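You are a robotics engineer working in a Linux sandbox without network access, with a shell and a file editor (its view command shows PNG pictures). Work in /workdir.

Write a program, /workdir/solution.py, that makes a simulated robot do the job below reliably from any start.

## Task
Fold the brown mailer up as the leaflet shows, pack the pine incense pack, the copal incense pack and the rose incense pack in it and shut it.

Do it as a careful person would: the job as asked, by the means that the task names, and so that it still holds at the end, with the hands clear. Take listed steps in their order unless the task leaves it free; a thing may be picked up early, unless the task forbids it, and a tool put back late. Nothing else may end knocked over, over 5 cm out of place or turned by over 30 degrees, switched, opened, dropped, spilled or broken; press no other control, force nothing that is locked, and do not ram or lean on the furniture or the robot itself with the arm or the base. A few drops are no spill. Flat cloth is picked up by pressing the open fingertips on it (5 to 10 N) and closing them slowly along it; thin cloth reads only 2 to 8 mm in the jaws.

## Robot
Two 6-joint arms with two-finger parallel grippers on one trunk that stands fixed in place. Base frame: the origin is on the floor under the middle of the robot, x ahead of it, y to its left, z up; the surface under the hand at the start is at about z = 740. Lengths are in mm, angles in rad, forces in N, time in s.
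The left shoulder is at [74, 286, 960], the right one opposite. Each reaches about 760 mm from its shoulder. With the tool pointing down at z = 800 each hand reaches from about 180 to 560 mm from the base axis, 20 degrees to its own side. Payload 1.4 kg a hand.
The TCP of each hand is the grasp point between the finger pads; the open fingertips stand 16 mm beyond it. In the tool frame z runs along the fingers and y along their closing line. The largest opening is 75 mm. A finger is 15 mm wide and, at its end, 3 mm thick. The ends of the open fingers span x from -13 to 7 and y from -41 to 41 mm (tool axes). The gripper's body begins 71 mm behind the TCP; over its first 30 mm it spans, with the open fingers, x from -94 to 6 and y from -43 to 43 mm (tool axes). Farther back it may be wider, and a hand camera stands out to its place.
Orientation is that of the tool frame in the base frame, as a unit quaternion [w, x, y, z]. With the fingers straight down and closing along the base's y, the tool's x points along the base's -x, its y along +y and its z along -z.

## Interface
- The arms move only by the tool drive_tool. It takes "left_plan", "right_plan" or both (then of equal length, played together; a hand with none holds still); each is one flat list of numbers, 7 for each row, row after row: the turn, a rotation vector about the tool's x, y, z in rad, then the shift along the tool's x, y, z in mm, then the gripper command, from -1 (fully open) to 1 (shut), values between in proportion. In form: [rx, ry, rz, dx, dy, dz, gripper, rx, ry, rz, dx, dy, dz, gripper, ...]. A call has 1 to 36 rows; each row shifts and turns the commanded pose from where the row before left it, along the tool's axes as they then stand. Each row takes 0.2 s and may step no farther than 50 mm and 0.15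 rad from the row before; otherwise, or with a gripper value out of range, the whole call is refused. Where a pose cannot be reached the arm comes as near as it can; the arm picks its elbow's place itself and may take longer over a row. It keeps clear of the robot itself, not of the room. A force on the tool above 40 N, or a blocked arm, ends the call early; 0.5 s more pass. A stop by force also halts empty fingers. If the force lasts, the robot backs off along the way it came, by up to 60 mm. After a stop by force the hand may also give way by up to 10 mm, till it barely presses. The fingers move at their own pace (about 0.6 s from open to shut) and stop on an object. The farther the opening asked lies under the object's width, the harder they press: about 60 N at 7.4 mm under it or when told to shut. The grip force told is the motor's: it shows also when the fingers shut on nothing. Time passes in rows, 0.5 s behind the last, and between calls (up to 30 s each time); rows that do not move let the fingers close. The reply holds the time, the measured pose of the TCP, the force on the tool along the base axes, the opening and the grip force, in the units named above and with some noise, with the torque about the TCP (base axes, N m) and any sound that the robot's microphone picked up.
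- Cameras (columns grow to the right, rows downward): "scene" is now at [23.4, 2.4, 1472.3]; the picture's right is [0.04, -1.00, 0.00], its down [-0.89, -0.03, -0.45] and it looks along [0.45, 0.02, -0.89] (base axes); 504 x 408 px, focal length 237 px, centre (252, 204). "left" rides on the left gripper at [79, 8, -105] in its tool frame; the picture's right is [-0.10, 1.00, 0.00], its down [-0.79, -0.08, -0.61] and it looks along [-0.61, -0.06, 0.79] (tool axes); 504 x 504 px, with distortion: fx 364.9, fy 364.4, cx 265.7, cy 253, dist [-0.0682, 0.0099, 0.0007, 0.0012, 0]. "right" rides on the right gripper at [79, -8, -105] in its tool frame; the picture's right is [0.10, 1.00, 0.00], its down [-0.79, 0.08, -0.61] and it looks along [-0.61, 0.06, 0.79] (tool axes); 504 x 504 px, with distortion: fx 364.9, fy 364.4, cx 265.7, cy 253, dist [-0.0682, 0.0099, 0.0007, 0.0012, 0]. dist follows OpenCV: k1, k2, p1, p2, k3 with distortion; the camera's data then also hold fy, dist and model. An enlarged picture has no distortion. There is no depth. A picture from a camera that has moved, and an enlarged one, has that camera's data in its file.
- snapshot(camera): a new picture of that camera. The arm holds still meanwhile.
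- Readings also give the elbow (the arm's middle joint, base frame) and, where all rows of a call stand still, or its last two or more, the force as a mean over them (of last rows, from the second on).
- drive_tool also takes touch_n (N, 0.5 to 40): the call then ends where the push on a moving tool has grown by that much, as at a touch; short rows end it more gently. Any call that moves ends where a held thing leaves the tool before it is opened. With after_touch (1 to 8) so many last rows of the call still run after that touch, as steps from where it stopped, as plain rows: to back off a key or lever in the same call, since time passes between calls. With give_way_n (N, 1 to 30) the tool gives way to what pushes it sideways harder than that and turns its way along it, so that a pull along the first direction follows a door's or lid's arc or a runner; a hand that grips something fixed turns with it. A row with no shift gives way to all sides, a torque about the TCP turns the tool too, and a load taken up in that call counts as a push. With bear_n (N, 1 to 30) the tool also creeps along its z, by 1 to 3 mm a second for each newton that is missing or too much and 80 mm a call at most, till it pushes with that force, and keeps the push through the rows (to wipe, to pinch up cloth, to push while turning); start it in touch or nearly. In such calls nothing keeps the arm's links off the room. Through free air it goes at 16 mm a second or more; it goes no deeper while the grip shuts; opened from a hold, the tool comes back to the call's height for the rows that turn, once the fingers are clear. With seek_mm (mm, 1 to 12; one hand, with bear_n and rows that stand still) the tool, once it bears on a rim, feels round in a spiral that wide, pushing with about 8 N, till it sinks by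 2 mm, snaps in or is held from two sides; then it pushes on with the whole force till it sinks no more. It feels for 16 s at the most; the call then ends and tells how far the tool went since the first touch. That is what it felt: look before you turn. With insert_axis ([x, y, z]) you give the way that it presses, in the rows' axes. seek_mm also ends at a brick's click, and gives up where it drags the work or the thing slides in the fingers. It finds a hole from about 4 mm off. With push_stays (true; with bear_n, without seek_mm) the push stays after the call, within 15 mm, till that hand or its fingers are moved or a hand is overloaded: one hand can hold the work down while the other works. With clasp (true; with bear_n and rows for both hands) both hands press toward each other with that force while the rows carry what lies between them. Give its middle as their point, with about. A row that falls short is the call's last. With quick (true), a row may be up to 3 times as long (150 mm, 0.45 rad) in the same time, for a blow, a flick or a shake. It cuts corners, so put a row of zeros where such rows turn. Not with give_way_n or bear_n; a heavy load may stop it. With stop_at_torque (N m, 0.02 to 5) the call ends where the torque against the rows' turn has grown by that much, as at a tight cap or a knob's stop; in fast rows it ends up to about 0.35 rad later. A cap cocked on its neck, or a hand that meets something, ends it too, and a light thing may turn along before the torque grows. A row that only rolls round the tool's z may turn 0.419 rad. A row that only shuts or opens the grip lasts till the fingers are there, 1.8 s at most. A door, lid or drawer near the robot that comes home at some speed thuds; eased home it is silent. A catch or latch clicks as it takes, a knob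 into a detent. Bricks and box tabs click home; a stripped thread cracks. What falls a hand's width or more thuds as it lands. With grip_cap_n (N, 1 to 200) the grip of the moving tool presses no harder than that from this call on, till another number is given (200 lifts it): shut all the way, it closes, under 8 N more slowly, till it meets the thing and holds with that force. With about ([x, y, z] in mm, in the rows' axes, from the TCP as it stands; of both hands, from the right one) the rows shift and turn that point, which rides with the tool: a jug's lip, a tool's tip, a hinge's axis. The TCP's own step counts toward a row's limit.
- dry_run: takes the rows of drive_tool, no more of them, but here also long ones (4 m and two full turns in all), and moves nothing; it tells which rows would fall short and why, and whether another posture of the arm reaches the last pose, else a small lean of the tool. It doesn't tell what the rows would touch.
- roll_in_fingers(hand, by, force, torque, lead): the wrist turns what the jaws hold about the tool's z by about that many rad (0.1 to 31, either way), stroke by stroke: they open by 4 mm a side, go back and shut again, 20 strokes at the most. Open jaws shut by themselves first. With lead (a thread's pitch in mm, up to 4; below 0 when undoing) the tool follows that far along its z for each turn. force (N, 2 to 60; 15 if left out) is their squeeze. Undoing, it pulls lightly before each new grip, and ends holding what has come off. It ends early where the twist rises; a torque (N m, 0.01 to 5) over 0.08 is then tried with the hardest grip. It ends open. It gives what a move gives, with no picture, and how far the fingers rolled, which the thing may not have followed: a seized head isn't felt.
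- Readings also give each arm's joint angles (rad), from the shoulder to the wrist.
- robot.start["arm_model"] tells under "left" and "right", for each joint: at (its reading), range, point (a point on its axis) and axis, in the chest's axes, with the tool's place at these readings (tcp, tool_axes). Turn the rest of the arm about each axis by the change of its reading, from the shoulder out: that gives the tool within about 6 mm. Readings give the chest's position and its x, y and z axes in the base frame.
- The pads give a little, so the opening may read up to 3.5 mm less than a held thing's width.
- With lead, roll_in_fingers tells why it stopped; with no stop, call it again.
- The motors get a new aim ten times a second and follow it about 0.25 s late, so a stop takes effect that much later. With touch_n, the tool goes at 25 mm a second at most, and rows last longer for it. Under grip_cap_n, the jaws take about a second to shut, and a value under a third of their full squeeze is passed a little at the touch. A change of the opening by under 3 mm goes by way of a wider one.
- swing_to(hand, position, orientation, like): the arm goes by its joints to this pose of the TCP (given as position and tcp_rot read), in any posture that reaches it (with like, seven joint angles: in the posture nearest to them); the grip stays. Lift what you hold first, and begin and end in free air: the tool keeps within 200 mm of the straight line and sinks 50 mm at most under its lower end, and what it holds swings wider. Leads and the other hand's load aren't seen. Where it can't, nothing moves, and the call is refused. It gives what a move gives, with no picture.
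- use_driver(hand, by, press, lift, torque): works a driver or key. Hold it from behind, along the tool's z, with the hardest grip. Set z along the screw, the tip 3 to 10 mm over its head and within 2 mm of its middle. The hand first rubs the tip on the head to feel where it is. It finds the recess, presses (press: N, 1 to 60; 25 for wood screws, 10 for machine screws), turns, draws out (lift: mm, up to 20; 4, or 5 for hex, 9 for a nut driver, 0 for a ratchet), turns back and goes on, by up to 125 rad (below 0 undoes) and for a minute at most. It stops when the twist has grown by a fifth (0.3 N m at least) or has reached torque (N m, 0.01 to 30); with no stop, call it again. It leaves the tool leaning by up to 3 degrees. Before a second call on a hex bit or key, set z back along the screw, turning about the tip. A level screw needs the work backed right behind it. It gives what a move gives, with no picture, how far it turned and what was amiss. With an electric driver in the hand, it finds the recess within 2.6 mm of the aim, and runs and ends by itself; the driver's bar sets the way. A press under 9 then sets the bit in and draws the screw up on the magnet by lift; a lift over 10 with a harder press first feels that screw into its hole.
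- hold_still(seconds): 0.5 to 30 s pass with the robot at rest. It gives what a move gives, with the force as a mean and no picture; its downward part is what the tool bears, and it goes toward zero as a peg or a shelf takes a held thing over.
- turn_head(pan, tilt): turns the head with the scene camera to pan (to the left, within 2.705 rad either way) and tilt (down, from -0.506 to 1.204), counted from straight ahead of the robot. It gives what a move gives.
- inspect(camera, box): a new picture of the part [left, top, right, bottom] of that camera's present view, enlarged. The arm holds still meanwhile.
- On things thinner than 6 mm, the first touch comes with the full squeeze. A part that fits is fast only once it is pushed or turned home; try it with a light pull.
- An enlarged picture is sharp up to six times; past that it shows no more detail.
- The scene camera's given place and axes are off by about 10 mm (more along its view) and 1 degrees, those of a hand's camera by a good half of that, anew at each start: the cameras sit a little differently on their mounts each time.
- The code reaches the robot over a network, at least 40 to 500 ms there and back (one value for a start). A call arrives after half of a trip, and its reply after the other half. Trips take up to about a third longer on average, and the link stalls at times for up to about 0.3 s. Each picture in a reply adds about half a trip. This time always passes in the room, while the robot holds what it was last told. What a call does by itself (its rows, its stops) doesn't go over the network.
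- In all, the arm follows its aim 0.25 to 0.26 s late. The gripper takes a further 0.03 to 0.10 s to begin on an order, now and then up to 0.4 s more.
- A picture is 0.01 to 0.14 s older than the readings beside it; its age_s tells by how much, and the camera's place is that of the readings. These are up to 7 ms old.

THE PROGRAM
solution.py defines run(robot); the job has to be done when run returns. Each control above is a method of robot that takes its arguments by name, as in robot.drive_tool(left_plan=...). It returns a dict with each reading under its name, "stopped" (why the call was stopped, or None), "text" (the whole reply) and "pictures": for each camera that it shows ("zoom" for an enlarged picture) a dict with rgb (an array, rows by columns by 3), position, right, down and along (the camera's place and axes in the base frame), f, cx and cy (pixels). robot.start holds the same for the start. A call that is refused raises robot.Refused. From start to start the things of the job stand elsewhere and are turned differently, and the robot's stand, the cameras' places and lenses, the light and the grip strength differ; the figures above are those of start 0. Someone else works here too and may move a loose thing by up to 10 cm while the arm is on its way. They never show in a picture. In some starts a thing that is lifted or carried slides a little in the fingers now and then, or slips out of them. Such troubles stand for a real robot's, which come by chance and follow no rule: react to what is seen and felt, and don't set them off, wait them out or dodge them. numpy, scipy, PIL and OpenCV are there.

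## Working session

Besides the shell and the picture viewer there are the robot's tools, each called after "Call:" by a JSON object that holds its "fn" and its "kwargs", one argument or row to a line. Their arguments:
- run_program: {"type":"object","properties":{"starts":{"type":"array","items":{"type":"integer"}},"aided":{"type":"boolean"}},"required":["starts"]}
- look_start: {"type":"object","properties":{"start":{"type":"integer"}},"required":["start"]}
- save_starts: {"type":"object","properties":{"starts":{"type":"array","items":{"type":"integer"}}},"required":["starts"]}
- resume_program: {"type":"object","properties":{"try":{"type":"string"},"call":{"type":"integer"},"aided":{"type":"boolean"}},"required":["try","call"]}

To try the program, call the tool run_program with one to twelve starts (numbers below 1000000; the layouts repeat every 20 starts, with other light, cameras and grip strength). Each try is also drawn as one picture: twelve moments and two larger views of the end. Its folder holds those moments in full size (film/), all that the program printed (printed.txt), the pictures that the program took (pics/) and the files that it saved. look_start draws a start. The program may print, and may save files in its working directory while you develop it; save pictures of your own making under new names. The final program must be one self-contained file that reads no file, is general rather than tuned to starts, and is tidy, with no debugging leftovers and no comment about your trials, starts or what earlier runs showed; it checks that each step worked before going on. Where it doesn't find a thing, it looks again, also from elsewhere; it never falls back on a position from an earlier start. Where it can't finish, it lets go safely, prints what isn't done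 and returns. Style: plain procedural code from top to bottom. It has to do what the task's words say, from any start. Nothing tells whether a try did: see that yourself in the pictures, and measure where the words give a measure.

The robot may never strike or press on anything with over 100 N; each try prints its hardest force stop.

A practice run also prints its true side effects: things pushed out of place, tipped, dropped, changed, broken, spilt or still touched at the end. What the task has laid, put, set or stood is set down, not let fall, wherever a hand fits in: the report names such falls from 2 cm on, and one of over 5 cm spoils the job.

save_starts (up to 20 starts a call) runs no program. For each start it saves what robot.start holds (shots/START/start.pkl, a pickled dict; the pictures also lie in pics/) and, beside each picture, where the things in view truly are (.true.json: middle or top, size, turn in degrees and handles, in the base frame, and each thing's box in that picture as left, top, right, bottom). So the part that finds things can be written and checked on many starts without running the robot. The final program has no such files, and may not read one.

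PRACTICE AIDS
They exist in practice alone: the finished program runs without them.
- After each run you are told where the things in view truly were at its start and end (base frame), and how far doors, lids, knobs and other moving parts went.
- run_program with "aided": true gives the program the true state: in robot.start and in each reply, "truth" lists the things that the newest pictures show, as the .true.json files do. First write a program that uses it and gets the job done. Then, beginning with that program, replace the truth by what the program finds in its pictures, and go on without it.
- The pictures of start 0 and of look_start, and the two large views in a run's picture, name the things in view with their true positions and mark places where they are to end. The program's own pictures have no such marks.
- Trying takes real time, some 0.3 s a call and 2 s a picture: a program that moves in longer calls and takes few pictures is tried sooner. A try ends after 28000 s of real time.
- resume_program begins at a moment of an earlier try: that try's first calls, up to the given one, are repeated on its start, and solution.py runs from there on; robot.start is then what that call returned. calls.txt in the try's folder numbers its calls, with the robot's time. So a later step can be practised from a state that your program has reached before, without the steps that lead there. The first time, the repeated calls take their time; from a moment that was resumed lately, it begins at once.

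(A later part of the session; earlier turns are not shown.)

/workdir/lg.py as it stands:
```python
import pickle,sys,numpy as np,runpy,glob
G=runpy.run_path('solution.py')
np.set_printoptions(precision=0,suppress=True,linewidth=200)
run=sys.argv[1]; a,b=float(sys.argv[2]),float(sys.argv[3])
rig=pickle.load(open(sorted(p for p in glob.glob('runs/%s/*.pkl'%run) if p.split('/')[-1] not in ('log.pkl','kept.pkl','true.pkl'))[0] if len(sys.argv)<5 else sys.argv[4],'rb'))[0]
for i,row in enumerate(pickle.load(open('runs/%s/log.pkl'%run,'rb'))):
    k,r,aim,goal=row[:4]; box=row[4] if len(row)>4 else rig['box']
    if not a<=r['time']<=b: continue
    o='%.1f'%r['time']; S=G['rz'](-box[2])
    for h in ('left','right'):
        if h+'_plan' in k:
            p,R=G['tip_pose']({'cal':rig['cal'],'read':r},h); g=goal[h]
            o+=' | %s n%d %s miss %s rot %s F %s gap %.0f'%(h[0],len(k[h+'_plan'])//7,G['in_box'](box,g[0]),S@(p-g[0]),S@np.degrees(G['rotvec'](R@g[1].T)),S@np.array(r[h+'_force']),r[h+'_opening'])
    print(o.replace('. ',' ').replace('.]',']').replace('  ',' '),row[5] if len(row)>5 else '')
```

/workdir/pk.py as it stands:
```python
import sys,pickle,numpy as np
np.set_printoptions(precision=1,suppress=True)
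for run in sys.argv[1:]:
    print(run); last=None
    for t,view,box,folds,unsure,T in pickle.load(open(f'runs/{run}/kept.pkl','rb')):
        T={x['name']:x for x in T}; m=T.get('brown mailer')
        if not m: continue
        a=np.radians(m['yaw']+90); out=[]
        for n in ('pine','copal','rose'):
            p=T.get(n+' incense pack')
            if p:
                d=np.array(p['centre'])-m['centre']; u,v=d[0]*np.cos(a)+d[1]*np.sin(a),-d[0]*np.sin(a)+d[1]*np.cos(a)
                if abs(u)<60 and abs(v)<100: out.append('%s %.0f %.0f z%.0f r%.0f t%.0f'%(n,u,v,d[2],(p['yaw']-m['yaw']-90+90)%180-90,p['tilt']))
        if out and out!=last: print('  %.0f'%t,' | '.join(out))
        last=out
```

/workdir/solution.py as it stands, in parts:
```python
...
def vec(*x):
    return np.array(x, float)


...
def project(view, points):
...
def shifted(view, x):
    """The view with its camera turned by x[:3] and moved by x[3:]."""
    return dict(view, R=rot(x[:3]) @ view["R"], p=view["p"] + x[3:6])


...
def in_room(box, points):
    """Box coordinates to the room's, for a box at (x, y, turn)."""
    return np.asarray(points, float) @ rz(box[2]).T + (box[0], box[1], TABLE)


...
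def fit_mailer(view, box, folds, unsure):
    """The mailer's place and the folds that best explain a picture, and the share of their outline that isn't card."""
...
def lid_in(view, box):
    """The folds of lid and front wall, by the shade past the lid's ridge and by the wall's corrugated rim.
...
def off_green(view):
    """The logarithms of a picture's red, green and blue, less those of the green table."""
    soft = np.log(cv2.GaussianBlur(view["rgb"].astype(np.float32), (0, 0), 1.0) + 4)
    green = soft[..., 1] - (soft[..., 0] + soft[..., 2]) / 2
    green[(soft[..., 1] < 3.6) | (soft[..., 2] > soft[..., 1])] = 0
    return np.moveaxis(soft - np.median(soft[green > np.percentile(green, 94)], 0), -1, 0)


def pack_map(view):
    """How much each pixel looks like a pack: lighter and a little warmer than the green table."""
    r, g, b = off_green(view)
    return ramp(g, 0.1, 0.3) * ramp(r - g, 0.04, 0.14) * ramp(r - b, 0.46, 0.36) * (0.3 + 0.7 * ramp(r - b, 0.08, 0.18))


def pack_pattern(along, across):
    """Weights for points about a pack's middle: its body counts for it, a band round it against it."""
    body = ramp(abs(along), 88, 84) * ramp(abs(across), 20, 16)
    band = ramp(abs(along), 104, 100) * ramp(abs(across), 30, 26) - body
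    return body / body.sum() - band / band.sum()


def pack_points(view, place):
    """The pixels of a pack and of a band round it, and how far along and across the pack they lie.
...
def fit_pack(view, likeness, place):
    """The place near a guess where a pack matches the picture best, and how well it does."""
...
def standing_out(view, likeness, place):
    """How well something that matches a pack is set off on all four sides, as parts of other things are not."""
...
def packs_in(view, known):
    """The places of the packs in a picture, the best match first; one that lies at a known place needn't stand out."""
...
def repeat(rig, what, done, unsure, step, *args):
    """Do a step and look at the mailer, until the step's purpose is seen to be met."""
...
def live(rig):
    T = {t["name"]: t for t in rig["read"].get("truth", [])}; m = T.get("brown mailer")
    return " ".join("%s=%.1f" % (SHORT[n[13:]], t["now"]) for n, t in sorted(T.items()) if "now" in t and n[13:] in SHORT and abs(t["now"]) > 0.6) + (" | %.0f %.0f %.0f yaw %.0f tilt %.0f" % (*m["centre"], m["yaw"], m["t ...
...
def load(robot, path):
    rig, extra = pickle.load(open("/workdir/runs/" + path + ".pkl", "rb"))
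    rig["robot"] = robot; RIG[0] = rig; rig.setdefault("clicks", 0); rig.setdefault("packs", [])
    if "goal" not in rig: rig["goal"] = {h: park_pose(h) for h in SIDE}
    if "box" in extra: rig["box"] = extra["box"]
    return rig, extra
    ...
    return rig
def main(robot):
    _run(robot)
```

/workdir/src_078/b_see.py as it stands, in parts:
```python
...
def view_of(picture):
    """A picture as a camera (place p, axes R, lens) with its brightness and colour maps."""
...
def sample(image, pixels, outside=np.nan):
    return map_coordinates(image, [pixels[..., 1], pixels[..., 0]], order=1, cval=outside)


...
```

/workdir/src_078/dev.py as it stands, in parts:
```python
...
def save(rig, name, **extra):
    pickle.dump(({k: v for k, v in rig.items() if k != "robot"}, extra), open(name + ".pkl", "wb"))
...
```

```bash
cd /workdir && ls runs/078_start174 runs/078_start174/pics | head -90 | tr '\n' ' '; echo; python3 lg.py 078_start174 660 695 | cut -c1-250; python3 pk.py 078_start174
```

```text
runs/078_start174: calls.txt debug.txt film film.png kept.pkl log.pkl pics printed.txt s103.pkl s113.pkl s121.pkl s131.pkl s140.pkl s151.pkl s189.pkl s212.pkl s225.pkl s242.pkl s256.pkl s288.pkl s320.pkl s361.pkl s377.pkl s397.pkl s415.pkl s434.pkl s457.pkl s466.pkl s475.pkl s484.pkl solution.py  runs/078_start174/pics: 000_left.json 000_left.png 000_right.json 000_right.png 000_scene.json 000_scene.png 002_scene.json 002_scene.png 003_zoom.json 003_zoom.png 004_zoom.json 004_zoom.png 005_zoom.json 005_zoom.png 006_zoom.json 006_zoom.png 008_left.json 008_left.png 011_left.json 011_left.png 013_left.json 013_left.png 015_left.json 015_left.png 018_left.json 018_left.png 020_left.json 020_left.png 022_left.json 022_left.png 025_left.json 025_left.png 027_left.json 027_left.png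 030_left.json 030_left.png 032_left.json 032_left.png 034_left.json 034_left.png 037_left.json 037_left.png 041_right.json 041_right.png 043_right.json 043_right.png 045_right.json 045_right.png 048_right.json 048_right.png 050_right.json 050_right.png 052_right.json 052_right.png 055_right.json 055_right.png 
661.9 | l n7 [-119 431 220] miss [ 3 -1 -1] rot [-0 -0 0] F [-1 -0 -2] gap 75 | r n7 [ -68 -428 220] miss [-1 0 -5] rot [ 0 1 -0] F [-1 -0 -2] gap 75 Rt=80.5 | 379 -6 741 yaw -93 tilt 0
667.0 | l n10 [-178 386  90] miss [-1 -1 2] rot [-0 0 -0] F [ 1 1 -0] gap 56 Lfe=89.4 Lo=89.7 Lt=80.6 | 379 -6 741 yaw -93 tilt 0
668.7 | l n4 [-199 371  90] miss [ 0 -0 -0] rot [-0 0 0] F [2 1 1] gap 56 Lfe=89.4 Lo=89.7 Lt=80.6 | 379 -6 741 yaw -93 tilt 0
670.2 | l n3 [-166 392  30] miss [-2 -1 2] rot [-0 0 0] F [ 0 -0 2] gap 56 Lfe=89.4 Lo=89.7 | 379 -6 741 yaw -93 tilt 0
671.0 | l n1 [-166 392  30] miss [-1 -1 1] rot [-0 0 0] F [-3 -1 0] gap 56 Lfe=89.4 Lo=89.7 | 379 -6 741 yaw -93 tilt 0
672.1 | l n2 [-166 392  4] miss [3 2 2] rot [0 0 0] F [-0 -0 1] gap 56 Lfe=89.4 Lo=89.7 | 379 -6 741 yaw -93 tilt 0
675.0 | l n2 [-166 392  4] miss [2 2 1] rot [0 0 0] F [ 0 -0 0] gap 36 Lfe=89.4 Lo=89.7 | 379 -6 741 yaw -93 tilt 0
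676.6 | l n5 [-166 392  70] miss [ 2 1 -8] rot [ 0 -0 0] F [-1 0 -4] gap 36 Lfe=89.4 Lo=89.7 | 379 -6 741 yaw -93 tilt 0
677.6 | l n2 [-166 392 100] miss [ 7 2 -5] rot [ 0 -1 0] F [ 0 0 -2] gap 36 Lfe=89.4 Lt=80.6 | 379 -6 741 yaw -93 tilt 0
682.1 | l n19 [-66 257 108] miss [-1 -2 -2] rot [-1 1 0] F [-4 2 -1] gap 36 Lbe=89.4 Lfe=89.4 Li=98.7 Lw=0.9 Lo=89.7 Lt=80.6 | 379 -6 741 yaw -93 tilt 0
684.9 | l n10 [-26 -9 108] miss [-3 2 3] rot [ 1 0 -0] F [-6 6 0] gap 36 B=90.3 F=86.9 Lbe=89.4 Lfe=89.4 Li=99.2 Lw=0.9 Lo=89.7 Lt=80.2 Rt=80.5 TUCK=-0.8 | 412 -67 741 yaw -91 tilt 0
685.7 | l n1 [-26 -9 108] miss [-1 2 2] rot [1 0 0] F [-1 1 1] gap 36 B=90.3 F=86.6 Lbe=89.4 Lfe=89.4 Li=99.2 Lw=0.9 Lo=89.7 Lt=80.2 Rt=80.4 TUCK=-0.8 | 413 -67 741 yaw -91 tilt 0
687.6 | l n6 [ 5 4 18] miss [ 0 -2 -3] rot [1 0 0] F [ 2 -3 -1] gap 36 B=90.1 F=90.3 Lbe=89.4 Lfe=89.4 Li=99.3 Lw=0.9 Lo=89.7 Lt=80.0 Rfe=89.4 Ri=98.9 | 464 -78 741 yaw -100 tilt 0
688.6 | l n2 [ 5 4 18] miss [-1 -1 -4] rot [1 0 0] F [ 1 -2 -1] gap 43 B=90.1 F=90.3 Lbe=89.4 Lfe=89.4 Li=99.3 Lw=0.9 Lo=89.7 Lt=80.0 Rfe=89.4 Ri=98.9 | 464 -78 741 yaw -100 tilt 0
692.0 | l n14 [-75 191 124] miss [ 2 -4 -1] rot [ 0 -0 -0] F [ 2 -2 0] gap 43 Lfe=89.4 Li=99.3 Lo=89.7 Lt=80.0 | 464 -78 741 yaw -100 tilt 0
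694.7 | l n10 [-120 430 220] miss [-2 -3 -1] rot [1 0 0] F [ 1 -0 0] gap 75 | r n10 [ -67 -428 220] miss [-1 -0 -5] rot [ 0 1 -0] F [ 0 0 -0] gap 75 Rfe=89.4 Rt=80.4 | 464 -78 741 yaw -100 tilt 0
078_start174
  723 copal 4 -2 z10 r1 t0
  754 pine 2 -18 z26 r3 t0 | copal 3 -3 z10 r2 t0
  786 pine 30 -16 z26 r0 t0 | copal 28 -3 z10 r0 t0
```

```bash
cd /workdir && ls runs/078_start174/pics | grep png | tail -42 | tr '\n' ' '; python3 - <<'E'
from PIL import Image
import glob
fs=sorted(glob.glob('runs/078_start174/pics/3[789]*_left.png'))
print(fs)
im=Image.new('RGB',(504*len(fs),504))
for i,f in enumerate(fs): im.paste(Image.open(f),(504*i,0))
im.save('/tmp/a.png')
E
```

```text
107_left.png 121_zoom.png 122_zoom.png 134_zoom.png 144_zoom.png 156_zoom.png 166_zoom.png 179_zoom.png 222_zoom.png 247_zoom.png 262_zoom.png 280_zoom.png 295_zoom.png 317_zoom.png 330_zoom.png 351_zoom.png 364_zoom.png 407_zoom.png 424_zoom.png 426_zoom.png 427_zoom.png 429_left.png 431_left.png 440_left.png 447_zoom.png 448_zoom.png 450_right.png 459_right.png 466_zoom.png 467_zoom.png 469_left.png 477_left.png 486_zoom.png 487_zoom.png 489_right.png 491_right.png 499_right.png 507_zoom.png 508_zoom.png 517_zoom.png 526_zoom.png 536_zoom.png []Traceback (most recent call last):
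    fh = fp.fileno()
         ^^^^^^^^^
AttributeError: '_idat' object has no attribute 'fileno'

During handling of the above exception, another exception occurred:

Traceback (most recent call last):
  File "<stdin>", line 7, in <module>
ValueError: cannot write empty image
```

View /tmp/a.png

```text
The path /tmp/a.png does not exist. Please provide a valid path.
```

```bash
cd /workdir && cat > mont.py <<'E'
import sys
from PIL import Image
d=sys.argv[1]; fs=[f'runs/{d}/pics/{n}.png' if '/' not in n else n for n in sys.argv[2:]]
ims=[Image.open(f).convert('RGB') for f in fs]; cols=min(len(ims),4 if len(ims)>6 else 3); w=max(i.width for i in ims); h=max(i.height for i in ims)
im=Image.new('RGB',(w*cols,h*((len(ims)+cols-1)//cols)))
for i,f in enumerate(ims): im.paste(f,(w*(i%cols),h*(i//cols)))
im.save('/tmp/a.png')
E
python3 mont.py 078_start174 427_zoom 429_left 431_left 440_left 447_zoom 448_zoom
```

```text
(no output)
```

View /tmp/a.png

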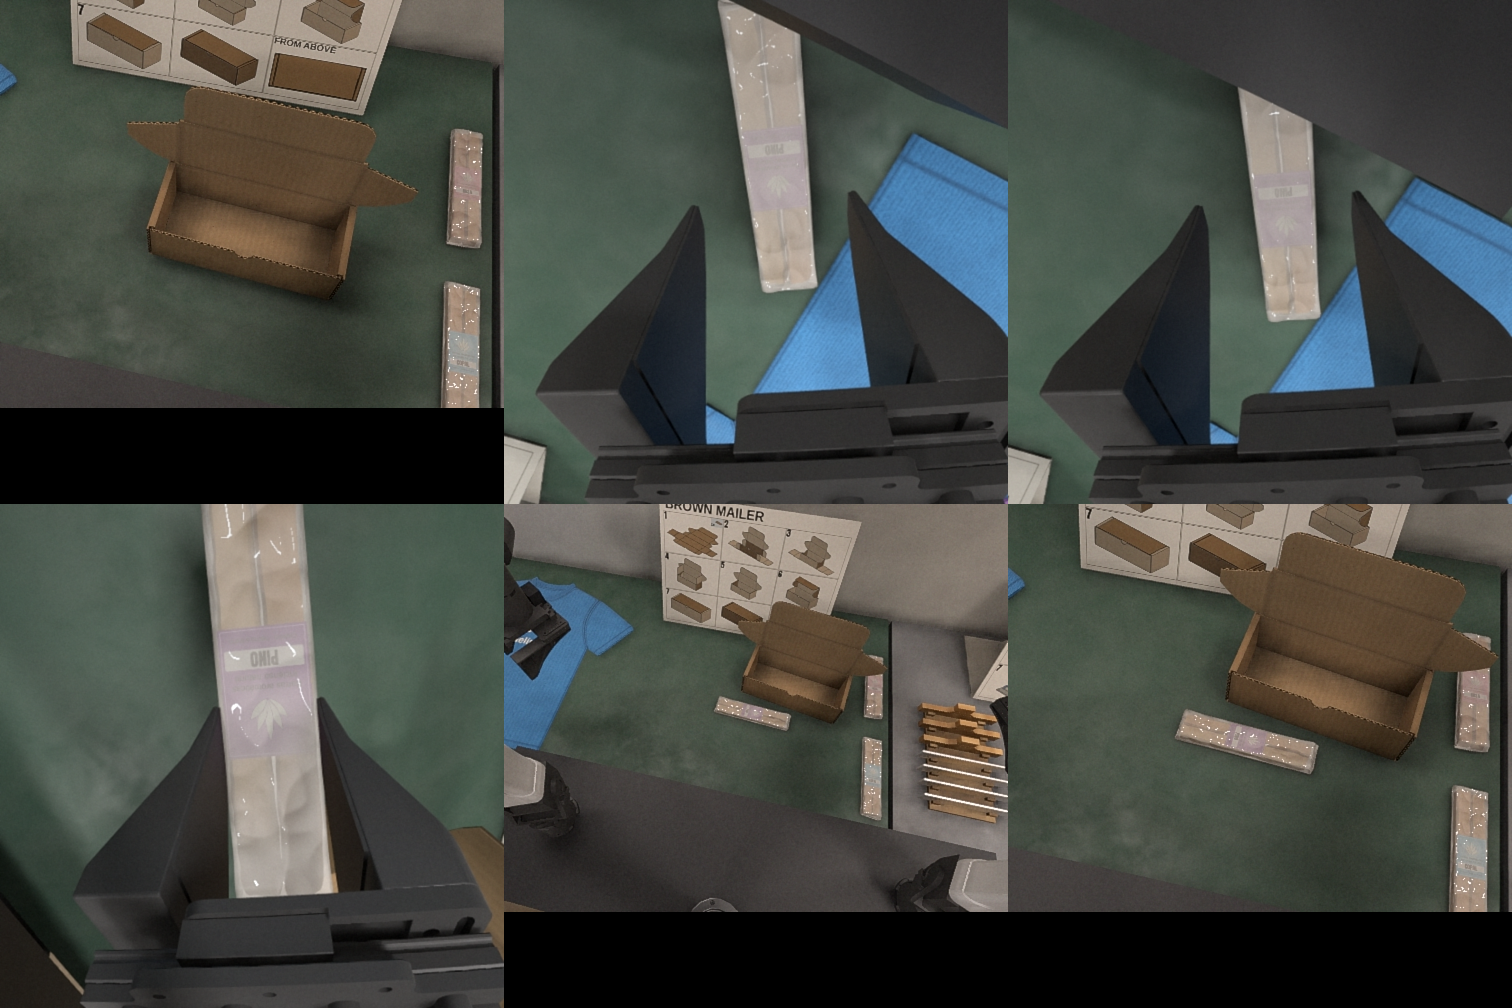

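```bash
cd /workdir; python3 lg.py 078_start162 470 500 | cut -c1-200; grep -h "square 5\|square 8\|square 11" runs/07[78]_start*/debug.txt | cut -c1-110; grep -n "plate\|def room_margin" -A6 src/a_math.py | head -40
```

```text
474.6 | r n12 [-72 -20 100] miss [-1 -2 -1] rot [ 0 0 -0] F [-4 -5 -0] gap 72 B=45.9 F=47.6 Lfe=87.8 Li=88.5 Lo=87.9 Lt=90.9 Rbe=87.8 Rfe=87.8 Ri=97.2 Ro=87.9 Rt=82.2 | 382 -4 741 yaw -91 tilt 0
475.5 | r n1 [-72 -20 100] miss [-0 -0 -0] rot [ 0 0 -0] F [-1 -2 -0] gap 72 B=45.9 F=47.6 Lfe=87.8 Li=88.5 Lo=87.9 Lt=90.9 Rbe=87.8 Rfe=87.8 Ri=97.2 Ro=87.9 Rt=82.2 | 382 -4 741 yaw -91 tilt 0
477.5 | r n7 [-72 -20  5] miss [-1 -0 -2] rot [-0 1 -0] F [-0 -0 7] gap 72 B=45.9 F=47.6 Lfe=87.8 Li=88.5 Lo=87.9 Lt=90.9 Rbe=87.8 Rfe=87.8 Ri=97.2 Ro=87.9 Rt=82.2 | 382 -4 741 yaw -91 tilt 0
479.9 | r n8 [-56 -20  5] miss [-3 0 -1] rot [-1 -1 0] F [3 3 1] gap 25 B=46.2 F=71.4 Lfe=89.1 Li=89.7 Lo=89.3 Lt=89.7 Rbe=88.9 Rfe=89.1 Ri=98.4 Ro=89.4 Rt=81.0 | 380 -4 741 yaw -91 tilt 0
482.4 | r n9 [-56 -20  5] miss [-5 0 -4] rot [-1 0 0] F [ 1 2 16] gap 22 B=46.2 F=71.4 Lfe=89.1 Li=89.7 Lo=89.3 Lt=89.7 Rbe=88.9 Rfe=89.1 Ri=98.4 Ro=89.4 Rt=81.0 | 380 -4 741 yaw -91 tilt 0
484.2 | r n6 [-48 -20  5] miss [-12 -0 -6] rot [-1 2 0] F [ 1 -1 23] gap 6 B=46.2 F=84.3 Lfe=89.3 Li=97.8 Lo=89.6 Lt=81.6 Rbe=89.1 Rfe=89.3 Ri=99.1 Ro=89.6 Rt=80.2 | 378 -4 741 yaw -91 tilt 0
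485.7 | r n4 [-48 -20  5] miss [-14  0 -7] rot [-1 2 1] F [ 6 3 27] gap 6 B=46.2 F=84.4 Lfe=89.3 Li=97.8 Lo=89.6 Lt=81.6 Rbe=89.1 Rfe=89.3 Ri=99.1 Ro=89.6 Rt=80.2 | 378 -4 741 yaw -91 tilt 0
487.1 | r n4 [-48 -20  5] miss [-17 -1 -11] rot [-1 2 1] F [ 7 4 28] gap 6 B=46.2 F=84.4 Lfe=89.3 Li=97.8 Lo=89.6 Lt=81.6 Rbe=89.1 Rfe=89.3 Ri=99.1 Ro=89.6 Rt=80.2 | 378 -4 741 yaw -91 tilt 0
488.3 | r n3 [-48 -20  5] miss [-18 -0 -11] rot [-1 3 1] F [ 9 4 28] gap 6 B=46.2 F=84.4 Lfe=89.3 Li=97.8 Lo=89.6 Lt=81.6 Rbe=89.1 Rfe=89.3 Ri=99.1 Ro=89.6 Rt=80.2 | 378 -4 741 yaw -91 tilt 0
491.8 | r n14 [-63 -19 110] miss [-2 -2 -7] rot [-0 1 -0] F [-1 -0 -1] gap 25 B=46.2 F=79.5 Lfe=89.3 Li=98.0 Lo=89.5 Lt=81.4 Rbe=89.1 Rfe=89.3 Ri=99.4 Ro=89.5 Rt=79.9 | 343 -4 817 yaw -90 tilt 36
494.8 | l n12 [-48 339 160] miss [ 0 -0 1] rot [ 0 -0 -0] F [-1 -0 -0] gap 18 | r n12 [ -48 -341 160] miss [ 1 2 -1] rot [ 1 -0 0] F [-4 2 -2] gap 25 B=46.2 F=79.5 Lfe=89.3 Li=98.0 Lo=89.5 Lt=81.3 Rbe
   square 5 tilt -0.7 [-57.  -19.   -0.1] 2.2 B=46.6 F=88.4 Lfe=89.4 Li=99.8 Lo=89.7 Lt=79.5 Rbe=89.2 Rfe=89.4
   square 5 tilt -0.1 [-56.5 -18.8  -0.5] 2.1 B=46.4 F=88.4 Lfe=89.4 Li=98.8 Lo=89.6 Lt=80.5 Rbe=89.2 Rfe=89.4
   square 5 tilt -1.1 [-57.9 -22.5  -1.1] 4.5 B=45.0 F=85.8 Lfe=89.4 Li=98.3 Lo=89.6 Lt=81.0 Rbe=89.1 Rfe=89.4
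   square 5 tilt 1.0 [-53.9 -19.3   1. ] 2.9 B=47.2 F=85.5 Lfe=89.4 Li=98.1 Lo=89.6 Lt=81.2 Rbe=89.1 Rfe=89.4 
   square 5 tilt 0.1 [-56.5 -17.7  -0.4] 2.5 B=46.2 F=87.2 Lfe=89.4 Li=97.8 Lo=89.6 Lt=81.5 Rbe=89.1 Rfe=89.4 
   square 5 tilt -0.4 [-57.2 -18.8  -2.1] 4.0 B=46.4 F=85.0 Lfe=89.3 Li=98.2 Lo=89.6 Lt=81.1 Rbe=89.1 Rfe=89.4
   square 5 tilt 1.6 [-52.3 -19.8  -1.3] 2.3 B=45.5 F=86.6 Lfe=89.4 Li=98.3 Lo=89.6 Lt=81.0 Rbe=89.1 Rfe=89.4 
   square 5 tilt -0.4 [-53.2 -21.4   0.2] 3.1 B=43.3 F=86.3 Lfe=89.4 Li=97.9 Lo=89.6 Lt=81.4 Rbe=89.1 Rfe=89.4
   square 5 tilt 0.7 [-55.9 -21.4  -1.3] 3.2 B=46.2 F=85.0 Lfe=89.4 Li=97.9 Lo=89.6 Lt=81.5 Rbe=89.1 Rfe=89.4 
   square 5 tilt -0.7 [-55.8 -20.6  -0.1] 3.2 B=45.5 F=86.2 Lfe=89.4 Li=98.9 Lo=89.6 Lt=80.5 Rbe=89.2 Rfe=89.4
   square 5 tilt -1.5 [-59.  -20.4  -0.8] 6.5 B=46.2 F=84.3 Lfe=89.3 Li=97.8 Lo=89.6 Lt=81.6 Rbe=89.1 Rfe=89.3
   square 8 tilt -1.9 [-62.  -19.7  -1.9] 6.4 B=46.2 F=84.4 Lfe=89.3 Li=97.8 Lo=89.6 Lt=81.6 Rbe=89.1 Rfe=89.3
   square 11 tilt -2.5 [-64.7 -20.8  -5.7] 6.5 B=46.2 F=84.4 Lfe=89.3 Li=97.8 Lo=89.6 Lt=81.6 Rbe=89.1 Rfe=89.
   square 5 tilt -1.6 [-59.8 -21.5  -1.7] 2.2 B=44.8 F=89.7 Lfe=89.4 Li=97.7 Lo=89.6 Lt=81.7 Rbe=89.2 Rfe=89.4
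   square 5 tilt 0.2 [-55.7 -21.7   0. ] 2.7 B=46.4 F=85.6 Lfe=89.4 Li=98.3 Lo=89.6 Lt=81.1 Rbe=89.1 Rfe=89.4 
   square 5 tilt -0.4 [-57.8 -20.5  -1.8] 3.9 B=46.4 F=86.0 Lfe=89.4 Li=97.7 Lo=89.6 Lt=81.7 Rbe=89.1 Rfe=89.4
   square 5 tilt -1.1 [-58.8 -20.6   0.2] 2.1 B=46.1 F=89.5 Lfe=89.4 Li=97.7 Lo=89.6 Lt=81.7 Rbe=89.2 Rfe=89.4
   square 5 tilt -1.2 [-58.9 -21.1   0.1] 3.2 B=46.3 F=86.5 Lfe=89.4 Li=97.9 Lo=89.6 Lt=81.4 Rbe=89.1 Rfe=89.4
   square 5 tilt 0.4 [-53.2 -22.1  -0.4] 2.7 B=46.3 F=86.2 Lfe=89.4 Li=98.2 Lo=89.6 Lt=81.2 Rbe=89.1 Rfe=89.4 
   square 5 tilt -0.8 [-57.6 -19.9  -1.8] 3.2 B=45.1 F=86.5 Lfe=89.4 Li=98.0 Lo=89.6 Lt=81.4 Rbe=89.1 Rfe=89.4
   square 5 tilt 1.1 [-53.2 -19.1   0.3] 4.2 B=45.5 F=84.3 Lfe=89.4 Li=100.5 Lo=89.6 Lt=78.8 Rbe=89.1 Rfe=89.3
   square 5 tilt 0.6 [-51.1 -19.    1.6] 2.1 B=45.8 F=87.9 Lfe=89.4 Li=98.4 Lo=89.6 Lt=81.0 Rbe=89.2 Rfe=89.4 
   square 5 tilt 0.2 [-53.7 -20.1   1. ] 3.4 B=47.1 F=85.5 Lfe=89.4 Li=98.3 Lo=89.6 Lt=81.0 Rbe=89.1 Rfe=89.4 
111:def room_margin(tip, R):
112:    """How far the hand is from the table and from the robot's own plate, which overhangs the table."""
113-    x, _, z = (tip + HAND_BALLS[:, :3] @ R.T).T
114-    return (np.minimum(np.maximum(x - 162, z - 852), z - TABLE) - HAND_BALLS[:, 3]).min()
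115-
116-
117-def links_at(hand, q):
118-    R, t, links = np.eye(3), shoulder(hand), []
```

```bash
cd /workdir && ls runs/078_start157/pics | grep zoom | tr '\n' ' '; python3 mont.py 078_start157 $(ls runs/078_start157/pics | grep zoom.png | tail -2 | sed 's/.png//') 000_scene
```

```text
003_zoom.json 003_zoom.png 004_zoom.json 004_zoom.png 005_zoom.json 005_zoom.png 006_zoom.json 006_zoom.png 076_zoom.json 076_zoom.png 078_zoom.json 078_zoom.png 081_zoom.json 081_zoom.png 
```

View /tmp/a.png

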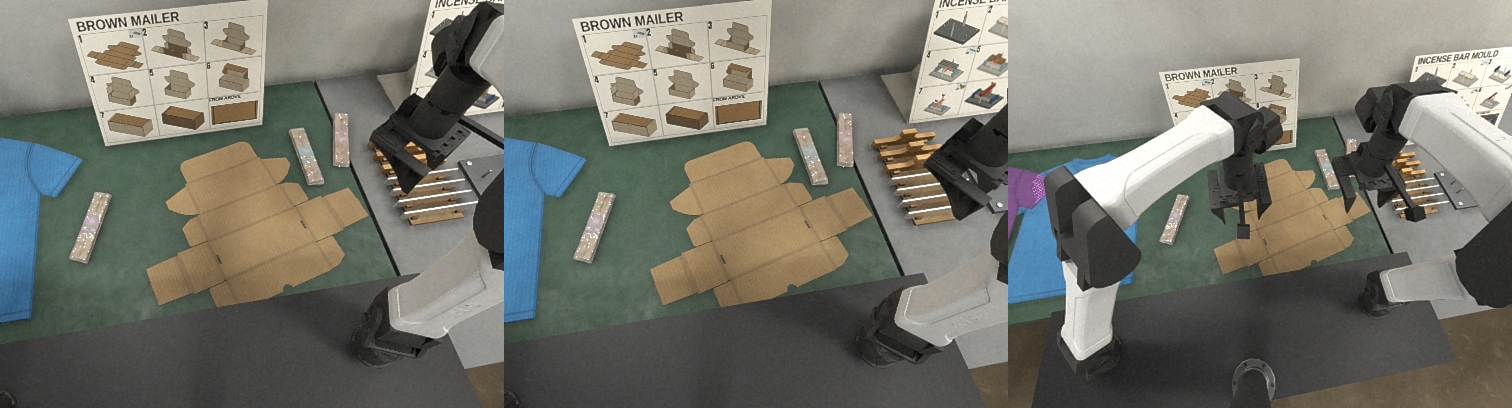

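```bash
cd /workdir && ls runs/078_start162/film; python3 - <<'E'
from PIL import Image
im=Image.open('runs/078_start162/film.png'); print(im.size)
w,h=im.size; im.crop((0,int(h*0.55),w,h)).save('/tmp/a.png')
E
```

```text
00_0s.png
01_22s.png
02_47s.png
03_75s.png
04_108s.png
05_139s.png
06_165s.png
07_206s.png
08_262s.png
09_329s.png
10_411s.png
11_496s.png
(1280, 1000)
```

View /tmp/a.png

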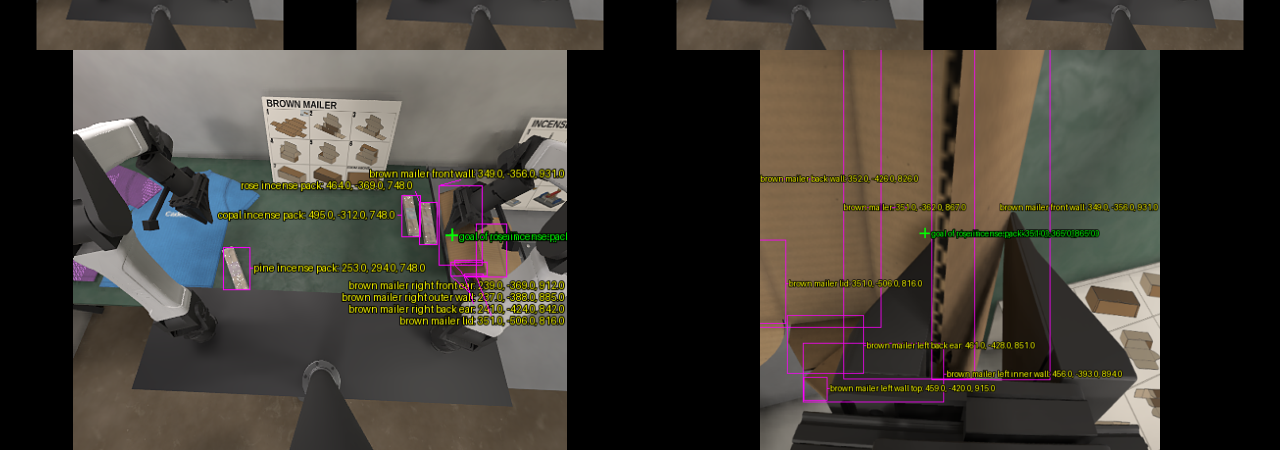

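```bash
cd /workdir
ls *.py | tr '\n' ' '; cat > t157.py <<'E'
import sys; sys.argv=['x']
exec(open('solution.py').read().split('def main(robot)')[0])
import json
def DEBUG(*a): print(*a)
from PIL import Image
d='runs/078_start157/pics/081_zoom'
j=json.load(open(d+'.json')); j['rgb']=np.array(Image.open(d+'.png').convert('RGB'))
v=view_of(j)
L=pack_map(v); r,g,b=off_green(v)
for guess in ((555,-460,10),(518,-354,1)):
    place,m=fit_pack(v,L,vec(*guess)); print(place,m,standing_out(v,L,place))
    pixels,along,across=pack_points(v,place); body=pack_pattern(along,across)>0
    pale=sample(v['rgb'].min(-1).astype(np.float32),pixels,0); seen=sample(L,pixels,.3)
    for nm,s in (('body',body),('a+',~body&(along>88)),('a-',~body&(along<-88)),('c+',~body&(across>20)),('c-',~body&(across<-20))):
        print(nm,'%.2f %.0f'%(seen[s].mean(),pale[s].mean()),*['%.2f'%np.median(sample(x,pixels,0)[s]) for x in (g,r-g,r-b)])
Image.fromarray(np.hstack([v['rgb'],np.repeat((L*255).astype(np.uint8)[...,None],3,2)])).resize((2016,816)).save('/tmp/a.png')
E
python3 t157.py; grep -n "def view_of" -A14 src/b_see.py
```

```text
cal0.py clr.py clrfit.py cog.py col.py cr.py e.py e_lid.py ed.py ef.py er.py fake.py fk2.py geo.py hs.py jq.py k0.py kin.py kp.py lg.py lp.py lq.py lt.py mont.py ov.py p1.py pk.py pk2.py pk3.py pk4.py pk5.py pl.py plan.py pm.py ps.py pu.py pu2.py rect.py room.py s2a.py sim2.py solution.py t.py t1.py t2.py t3.py t5.py t6.py t7.py tab.py tipdbg.py tipdbg2.py vis0.py vt.py [ 574.6 -455.1   -1.9] 0.3245776058916206 -1.0
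body 0.70 129 0.45 0.30 0.19
a+ 0.21 107 0.30 0.21 0.07
a- 0.15 94 0.03 0.21 0.08
c+ 0.34 95 0.00 0.09 0.07
c- 0.37 122 0.26 0.23 0.09
[ 536.7 -342.1    0.5] 0.681781225691312 0.7356068
body 0.74 143 0.51 0.27 0.20
a+ 0.00 78 0.02 0.02 0.01
a- 0.00 72 -0.08 0.07 0.05
c+ 0.00 61 -0.22 0.05 0.05
c- 0.00 71 -0.08 0.04 0.02
4:def view_of(picture):
5-    """A picture as a camera (place p, axes R, lens) with its brightness and colour maps."""
6-    rgb = picture["rgb"].astype(np.float32)
7-    soft = np.log(cv2.GaussianBlur(rgb, (0, 0), 1.2) + 4)
8-    red, warm = soft[..., 0] - soft[..., 1], soft[..., 0] - soft[..., 2]
9-    brown = (warm > np.percentile(warm, 88)) & (soft[..., 0] > 3.5)
10-    return {"p": np.array(picture["position"], float),
11-            "R": np.c_[picture["right"], picture["down"], picture["along"]],
12-            "f": vec(picture["f"], picture.get("fy", picture["f"])),
13-            "c": vec(picture["cx"], picture["cy"]) - 0.5,
14-            "dist": picture.get("dist", np.zeros(5)),
15-            "rgb": picture["rgb"],
16-            "light": np.log(cv2.GaussianBlur(rgb[..., 0], (0, 0), 0.6) + 25),
17-            "red": red - np.median(red[brown]),
18-            "warm": warm - np.median(warm[brown])}
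```

View /tmp/a.png

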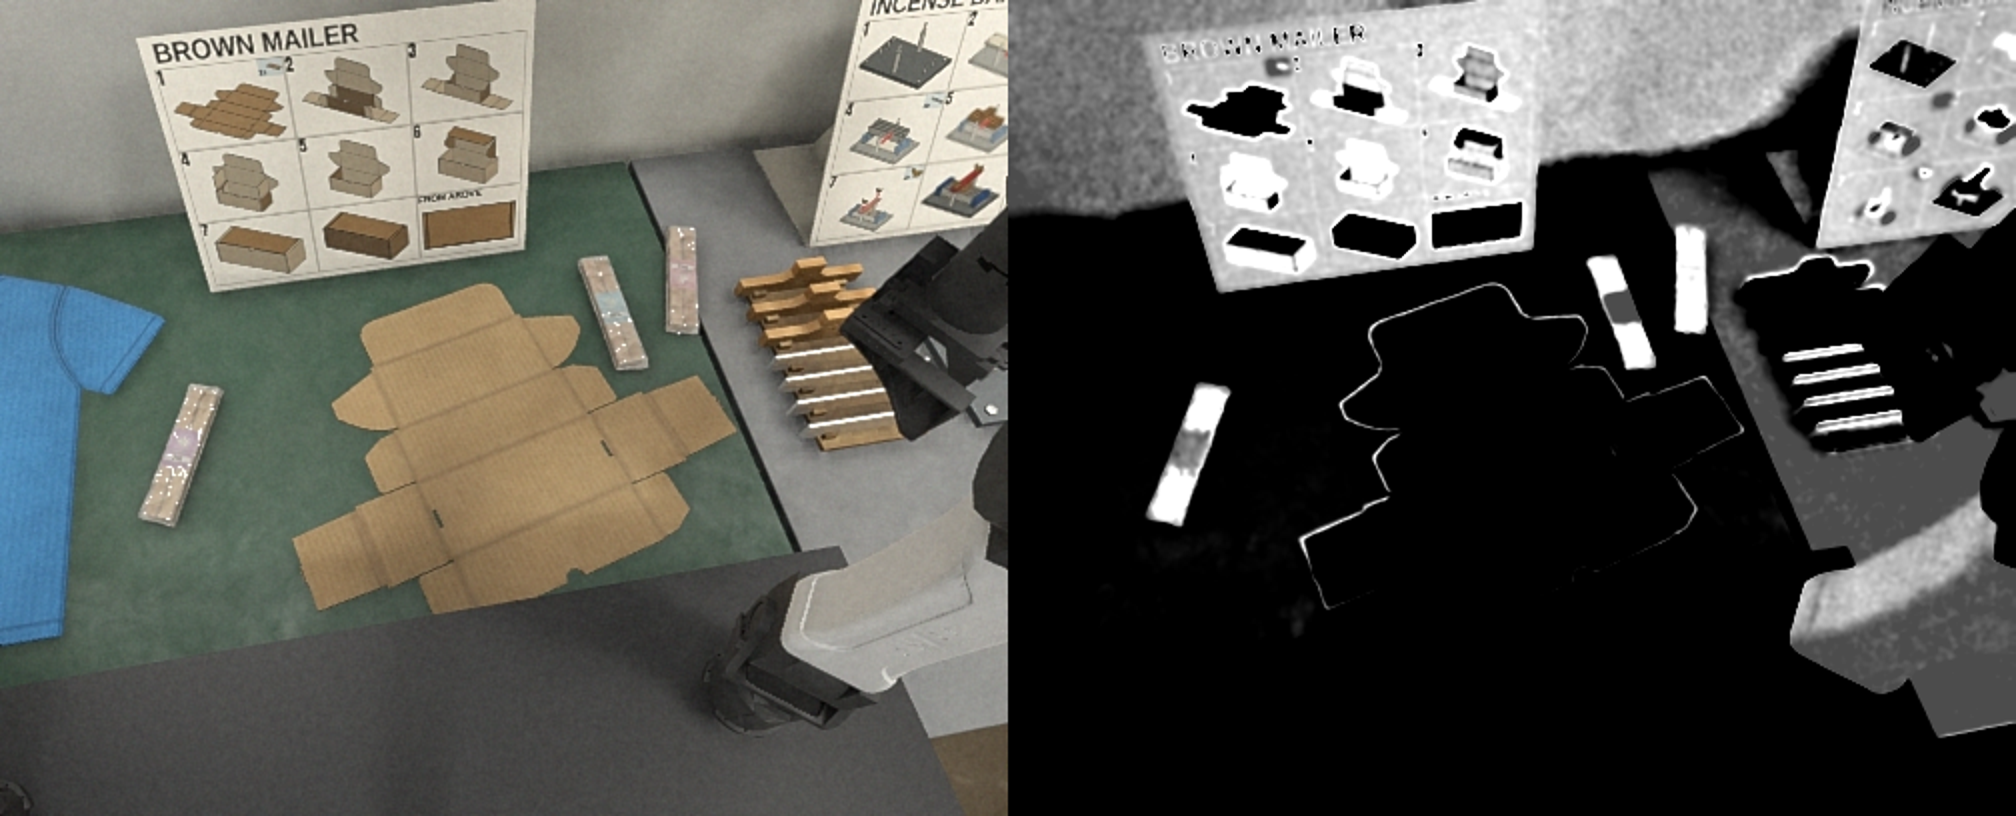

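```bash
cd /workdir && cat > tpk.py <<'E'
import sys,glob; sys.argv=['x']
exec(open('solution.py').read().split('def main(robot)')[0])
import json
def DEBUG(*a): pass
from PIL import Image
R=[]
def standing_out(view, likeness, place):
    pixels, along, across = pack_points(view, place)
    body = pack_pattern(along, across) > 0
    seen, pale = sample(likeness, pixels, 0.3), sample(view["rgb"].min(-1).astype(np.float32), pixels, 0)
    sides = [~body & side for side in (along > 88, along < -88, across > 20, across < -20)]
    beyond = sample(likeness, project(view, in_room(place, [[[(end * x, y, 8) for y in (-6, 0, 6)] for x in range(88, 136, 4)] for end in (-1, 1)])), 0)
    m=(seen*pack_pattern(along,across)).sum(); so=seen[body].mean() - max(seen[side].mean() for side in sides)
    R.append((place.round(),(m+so)/2,max(pale[side].mean() for side in sides)/pale[body].mean(),beyond.max(2).min(1).max())); return so
for run in sorted(glob.glob('runs/07[578]_start*')):
    ss=sorted(glob.glob(run+'/s[0-9]*.pkl'))
    sc=pickle.load(open(ss[0],'rb'))[0]['scene'] if ss else np.zeros(6)
    wide=[f for f in sorted(glob.glob(run+'/pics/*_zoom.json')) if json.load(open(f))['f']<262 and int(f.split('/')[-1][:3])>60]
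    for f in wide[:1]+wide[-1:]:
        j=json.load(open(f)); j['rgb']=np.array(Image.open(f[:-4]+'png').convert('RGB')); v=shifted(view_of(j),sc); R.clear(); packs_in(v,[])
        print(f[5:17],f[-13:-10],'ok',*['%.2f'%r[1] for r in R if r[1]>.3 and r[2]<=.84 and r[3]<=.42],'| soft',*['%s %.2f p%.2f b%.2f'%r for r in R if r[1]>.36 and (r[2]>.84 or r[3]>.42)])
E
time python3 tpk.py | cut -c1-200
```

```text
real	0m3.229s
user	0m0.968s
sys	0m0.332s
```

```bash
cd /workdir && cat > tlid.py <<'E'
import sys,glob; sys.argv=['x']
exec(open('solution.py').read().split('def main(robot)')[0])
for run in sorted(glob.glob('runs/07[578]_start*')):
    if not os.path.exists(run+'/kept.pkl'): continue
    K=pickle.load(open(run+'/kept.pkl','rb')); n=0
    for t,v,box,folds,unsure,T in K:
        if folds['lid']<60 or n>0: continue
        n+=1
        view=dict(view_of({'rgb':v['rgb'],'position':v['p'],'right':v['R'][:,0],'down':v['R'][:,1],'along':v['R'][:,2],'f':v['f'][0],'cx':0,'cy':0}),**v)
        b,f,m=fit_mailer(view,box,dict(folds,lid=88.,tuck=90.,back=90.),('lid','tuck'))
        b2,f2,m2=fit_mailer(view,box,dict(folds,lid=88.,tuck=90.,back=90.),())
        print(run[5:],'%.0f'%t,'free lid %.0f tuck %.0f m %.3f'%(f['lid'],f['tuck'],m),b-box,'| shut m %.3f'%m2,b2-box,lid_in(view,b2),'| true',' '.join(w for w in live({'read':{'truth':T}}).split() if w[:2] in('LI','TU','F=','B=')))
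E
time python3 tlid.py | cut -c1-220
```

```text
075_start121 1017 free lid -9 tuck 86 m 0.000 [24.5 -4.6  1.9] | shut m 0.000 [23.9 -4.7  1.9] {'front': np.float64(83.0), 'lid': np.float64(92.0)} | true 
075_start122 800 free lid 31 tuck 55 m 0.011 [10.6  5.8 -0. ] | shut m 0.007 [10.9  6.1  0. ] {'front': np.float64(81.0), 'lid': np.float64(52.0)} | true 
075_start124 886 free lid 10 tuck 49 m 0.014 [-41.6   6.8   3. ] | shut m 0.015 [-31.8   4.9   3.4] {'front': np.float64(75.0), 'lid': np.float64(68.0)} | true 
075_start128 900 free lid -3 tuck 88 m 0.000 [27.  -5.4  0. ] | shut m 0.000 [27.  -4.4 -0. ] {'front': np.float64(83.0), 'lid': np.float64(49.0)} | true 
075_start131 1045 free lid 44 tuck 49 m 0.013 [ 24.7 -12.2  -0.9] | shut m 0.009 [ 25.3 -11.6  -1. ] {'front': np.float64(82.0), 'lid': np.float64(67.0)} | true 
075_start132 865 free lid 78 tuck 90 m 0.008 [ 20.8 -11.8  -0.7] | shut m 0.008 [ 20.3 -11.9  -0.6] {'front': np.float64(80.0), 'lid': np.float64(73.0)} | true 
075_start133 1115 free lid -2 tuck 61 m 0.000 [32.4 -5.7 -4.2] | shut m 0.000 [31.9 -6.6 -4.2] {'front': np.float64(82.0), 'lid': np.float64(50.0)} | true 
075_start137 975 free lid 68 tuck 90 m 0.000 [-5.4  3.5 -1. ] | shut m 0.001 [-5.6  3.8 -1. ] {'front': np.float64(79.0), 'lid': np.float64(94.0)} | true 
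077_start127 917 free lid 70 tuck 85 m 0.002 [-0.  -0.3  0.3] | shut m 0.003 [-0.1 -0.3  0.3] {'front': np.float64(78.0), 'lid': np.float64(93.0)} | true 
077_start140 900 free lid 65 tuck 81 m 0.003 [ 1.9  0.  -0.3] | shut m 0.002 [ 1.9 -0.1 -0.3] {'front': np.float64(79.0), 'lid': np.float64(93.0)} | true 
077_start141 803 free lid 70 tuck 90 m 0.001 [ 0.5 -0.7 -0.2] | shut m 0.001 [ 0.2 -0.5 -0.2] {'front': np.float64(78.0), 'lid': np.float64(93.0)} | true 
077_start143 982 free lid 62 tuck 83 m 0.003 [ 3.  -0.5  0.4] | shut m 0.004 [ 2.9 -0.5  0.4] {'front': np.float64(79.0), 'lid': np.float64(94.0)} | true 
077_start145 907 free lid 62 tuck 81 m 0.000 [-2.1  0.2  0.6] | shut m 0.001 [-2.2  0.2  0.6] {'front': np.float64(80.0), 'lid': np.float64(93.0)} | true 
077_start146 1015 free lid 71 tuck 87 m 0.002 [ 7.5 -0.2  0.3] | shut m 0.002 [ 7.7 -0.3  0.3] {'front': np.float64(78.0), 'lid': np.float64(94.0)} | true 
077_start148 867 free lid 106 tuck 0 m 0.133 [-6.3  0.8  0.7] | shut m 0.114 [-12.4   0.2   0.7] None | true 
077_start152 833 free lid 69 tuck 86 m 0.000 [-2.5  0.3  0.5] | shut m 0.000 [-2.5  0.2  0.5] {'front': np.float64(79.0), 'lid': np.float64(93.0)} | true 
077_start159 854 free lid 69 tuck 90 m 0.002 [ 3.9 -0.7 -0.1] | shut m 0.002 [ 3.9 -0.6 -0.1] {'front': np.float64(79.0), 'lid': np.float64(93.0)} | true 
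078_start166 823 free lid 105 tuck 9 m 0.107 [-25.7   5.8  -3.6] | shut m 0.127 [-63.1   5.3  -1.8] {'front': np.float64(79.0), 'lid': np.float64(61.0)} | true 
078_start167 799 free lid 33 tuck 48 m 0.002 [-23.7  10.   -1.6] | shut m 0.001 [-23.5   9.7  -1.5] {'front': np.float64(80.0), 'lid': np.float64(74.0)} | true 
078_start168 928 free lid 12 tuck 89 m 0.080 [-51.1   4.7   0.5] | shut m 0.101 [-49.8   4.4   0.4] {'front': np.float64(79.0), 'lid': np.float64(70.0)} | true 
078_start169 985 free lid 67 tuck 84 m 0.002 [-1.7  0.2 -0.1] | shut m 0.002 [-1.6  0.  -0.1] {'front': np.float64(79.0), 'lid': np.float64(82.0)} | true 
078_start170 1006 free lid 70 tuck 85 m 0.001 [-2.6  0.2 -0.1] | shut m 0.002 [-2.7  0.4 -0.1] {'front': np.float64(79.0), 'lid': np.float64(80.0)} | true 
078_start173 1003 free lid 68 tuck 90 m 0.001 [3.6 0.5 0.1] | shut m 0.001 [3.6 0.5 0.1] {'front': np.float64(80.0), 'lid': np.float64(93.0)} | true 
078_start175 850 free lid 110 tuck -0 m 0.094 [-21.3  -0.9  -0.7] | shut m 0.113 [-56.2   0.9  -1. ] {'front': np.float64(79.0), 'lid': np.float64(62.0)} | true 
078_start176 809 free lid 5 tuck 67 m 0.065 [-50.    8.9   0.2] | shut m 0.090 [-13.8   5.4   0.9] None | true 
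078_start178 966 free lid 5 tuck 62 m 0.088 [-51.4   5.8   0.6] | shut m 0.106 [-49.4   7.2   1. ] {'front': np.float64(80.0), 'lid': np.float64(63.0)} | true 
real	1m33.039s
user	1m29.695s
sys	0m0.574s
```

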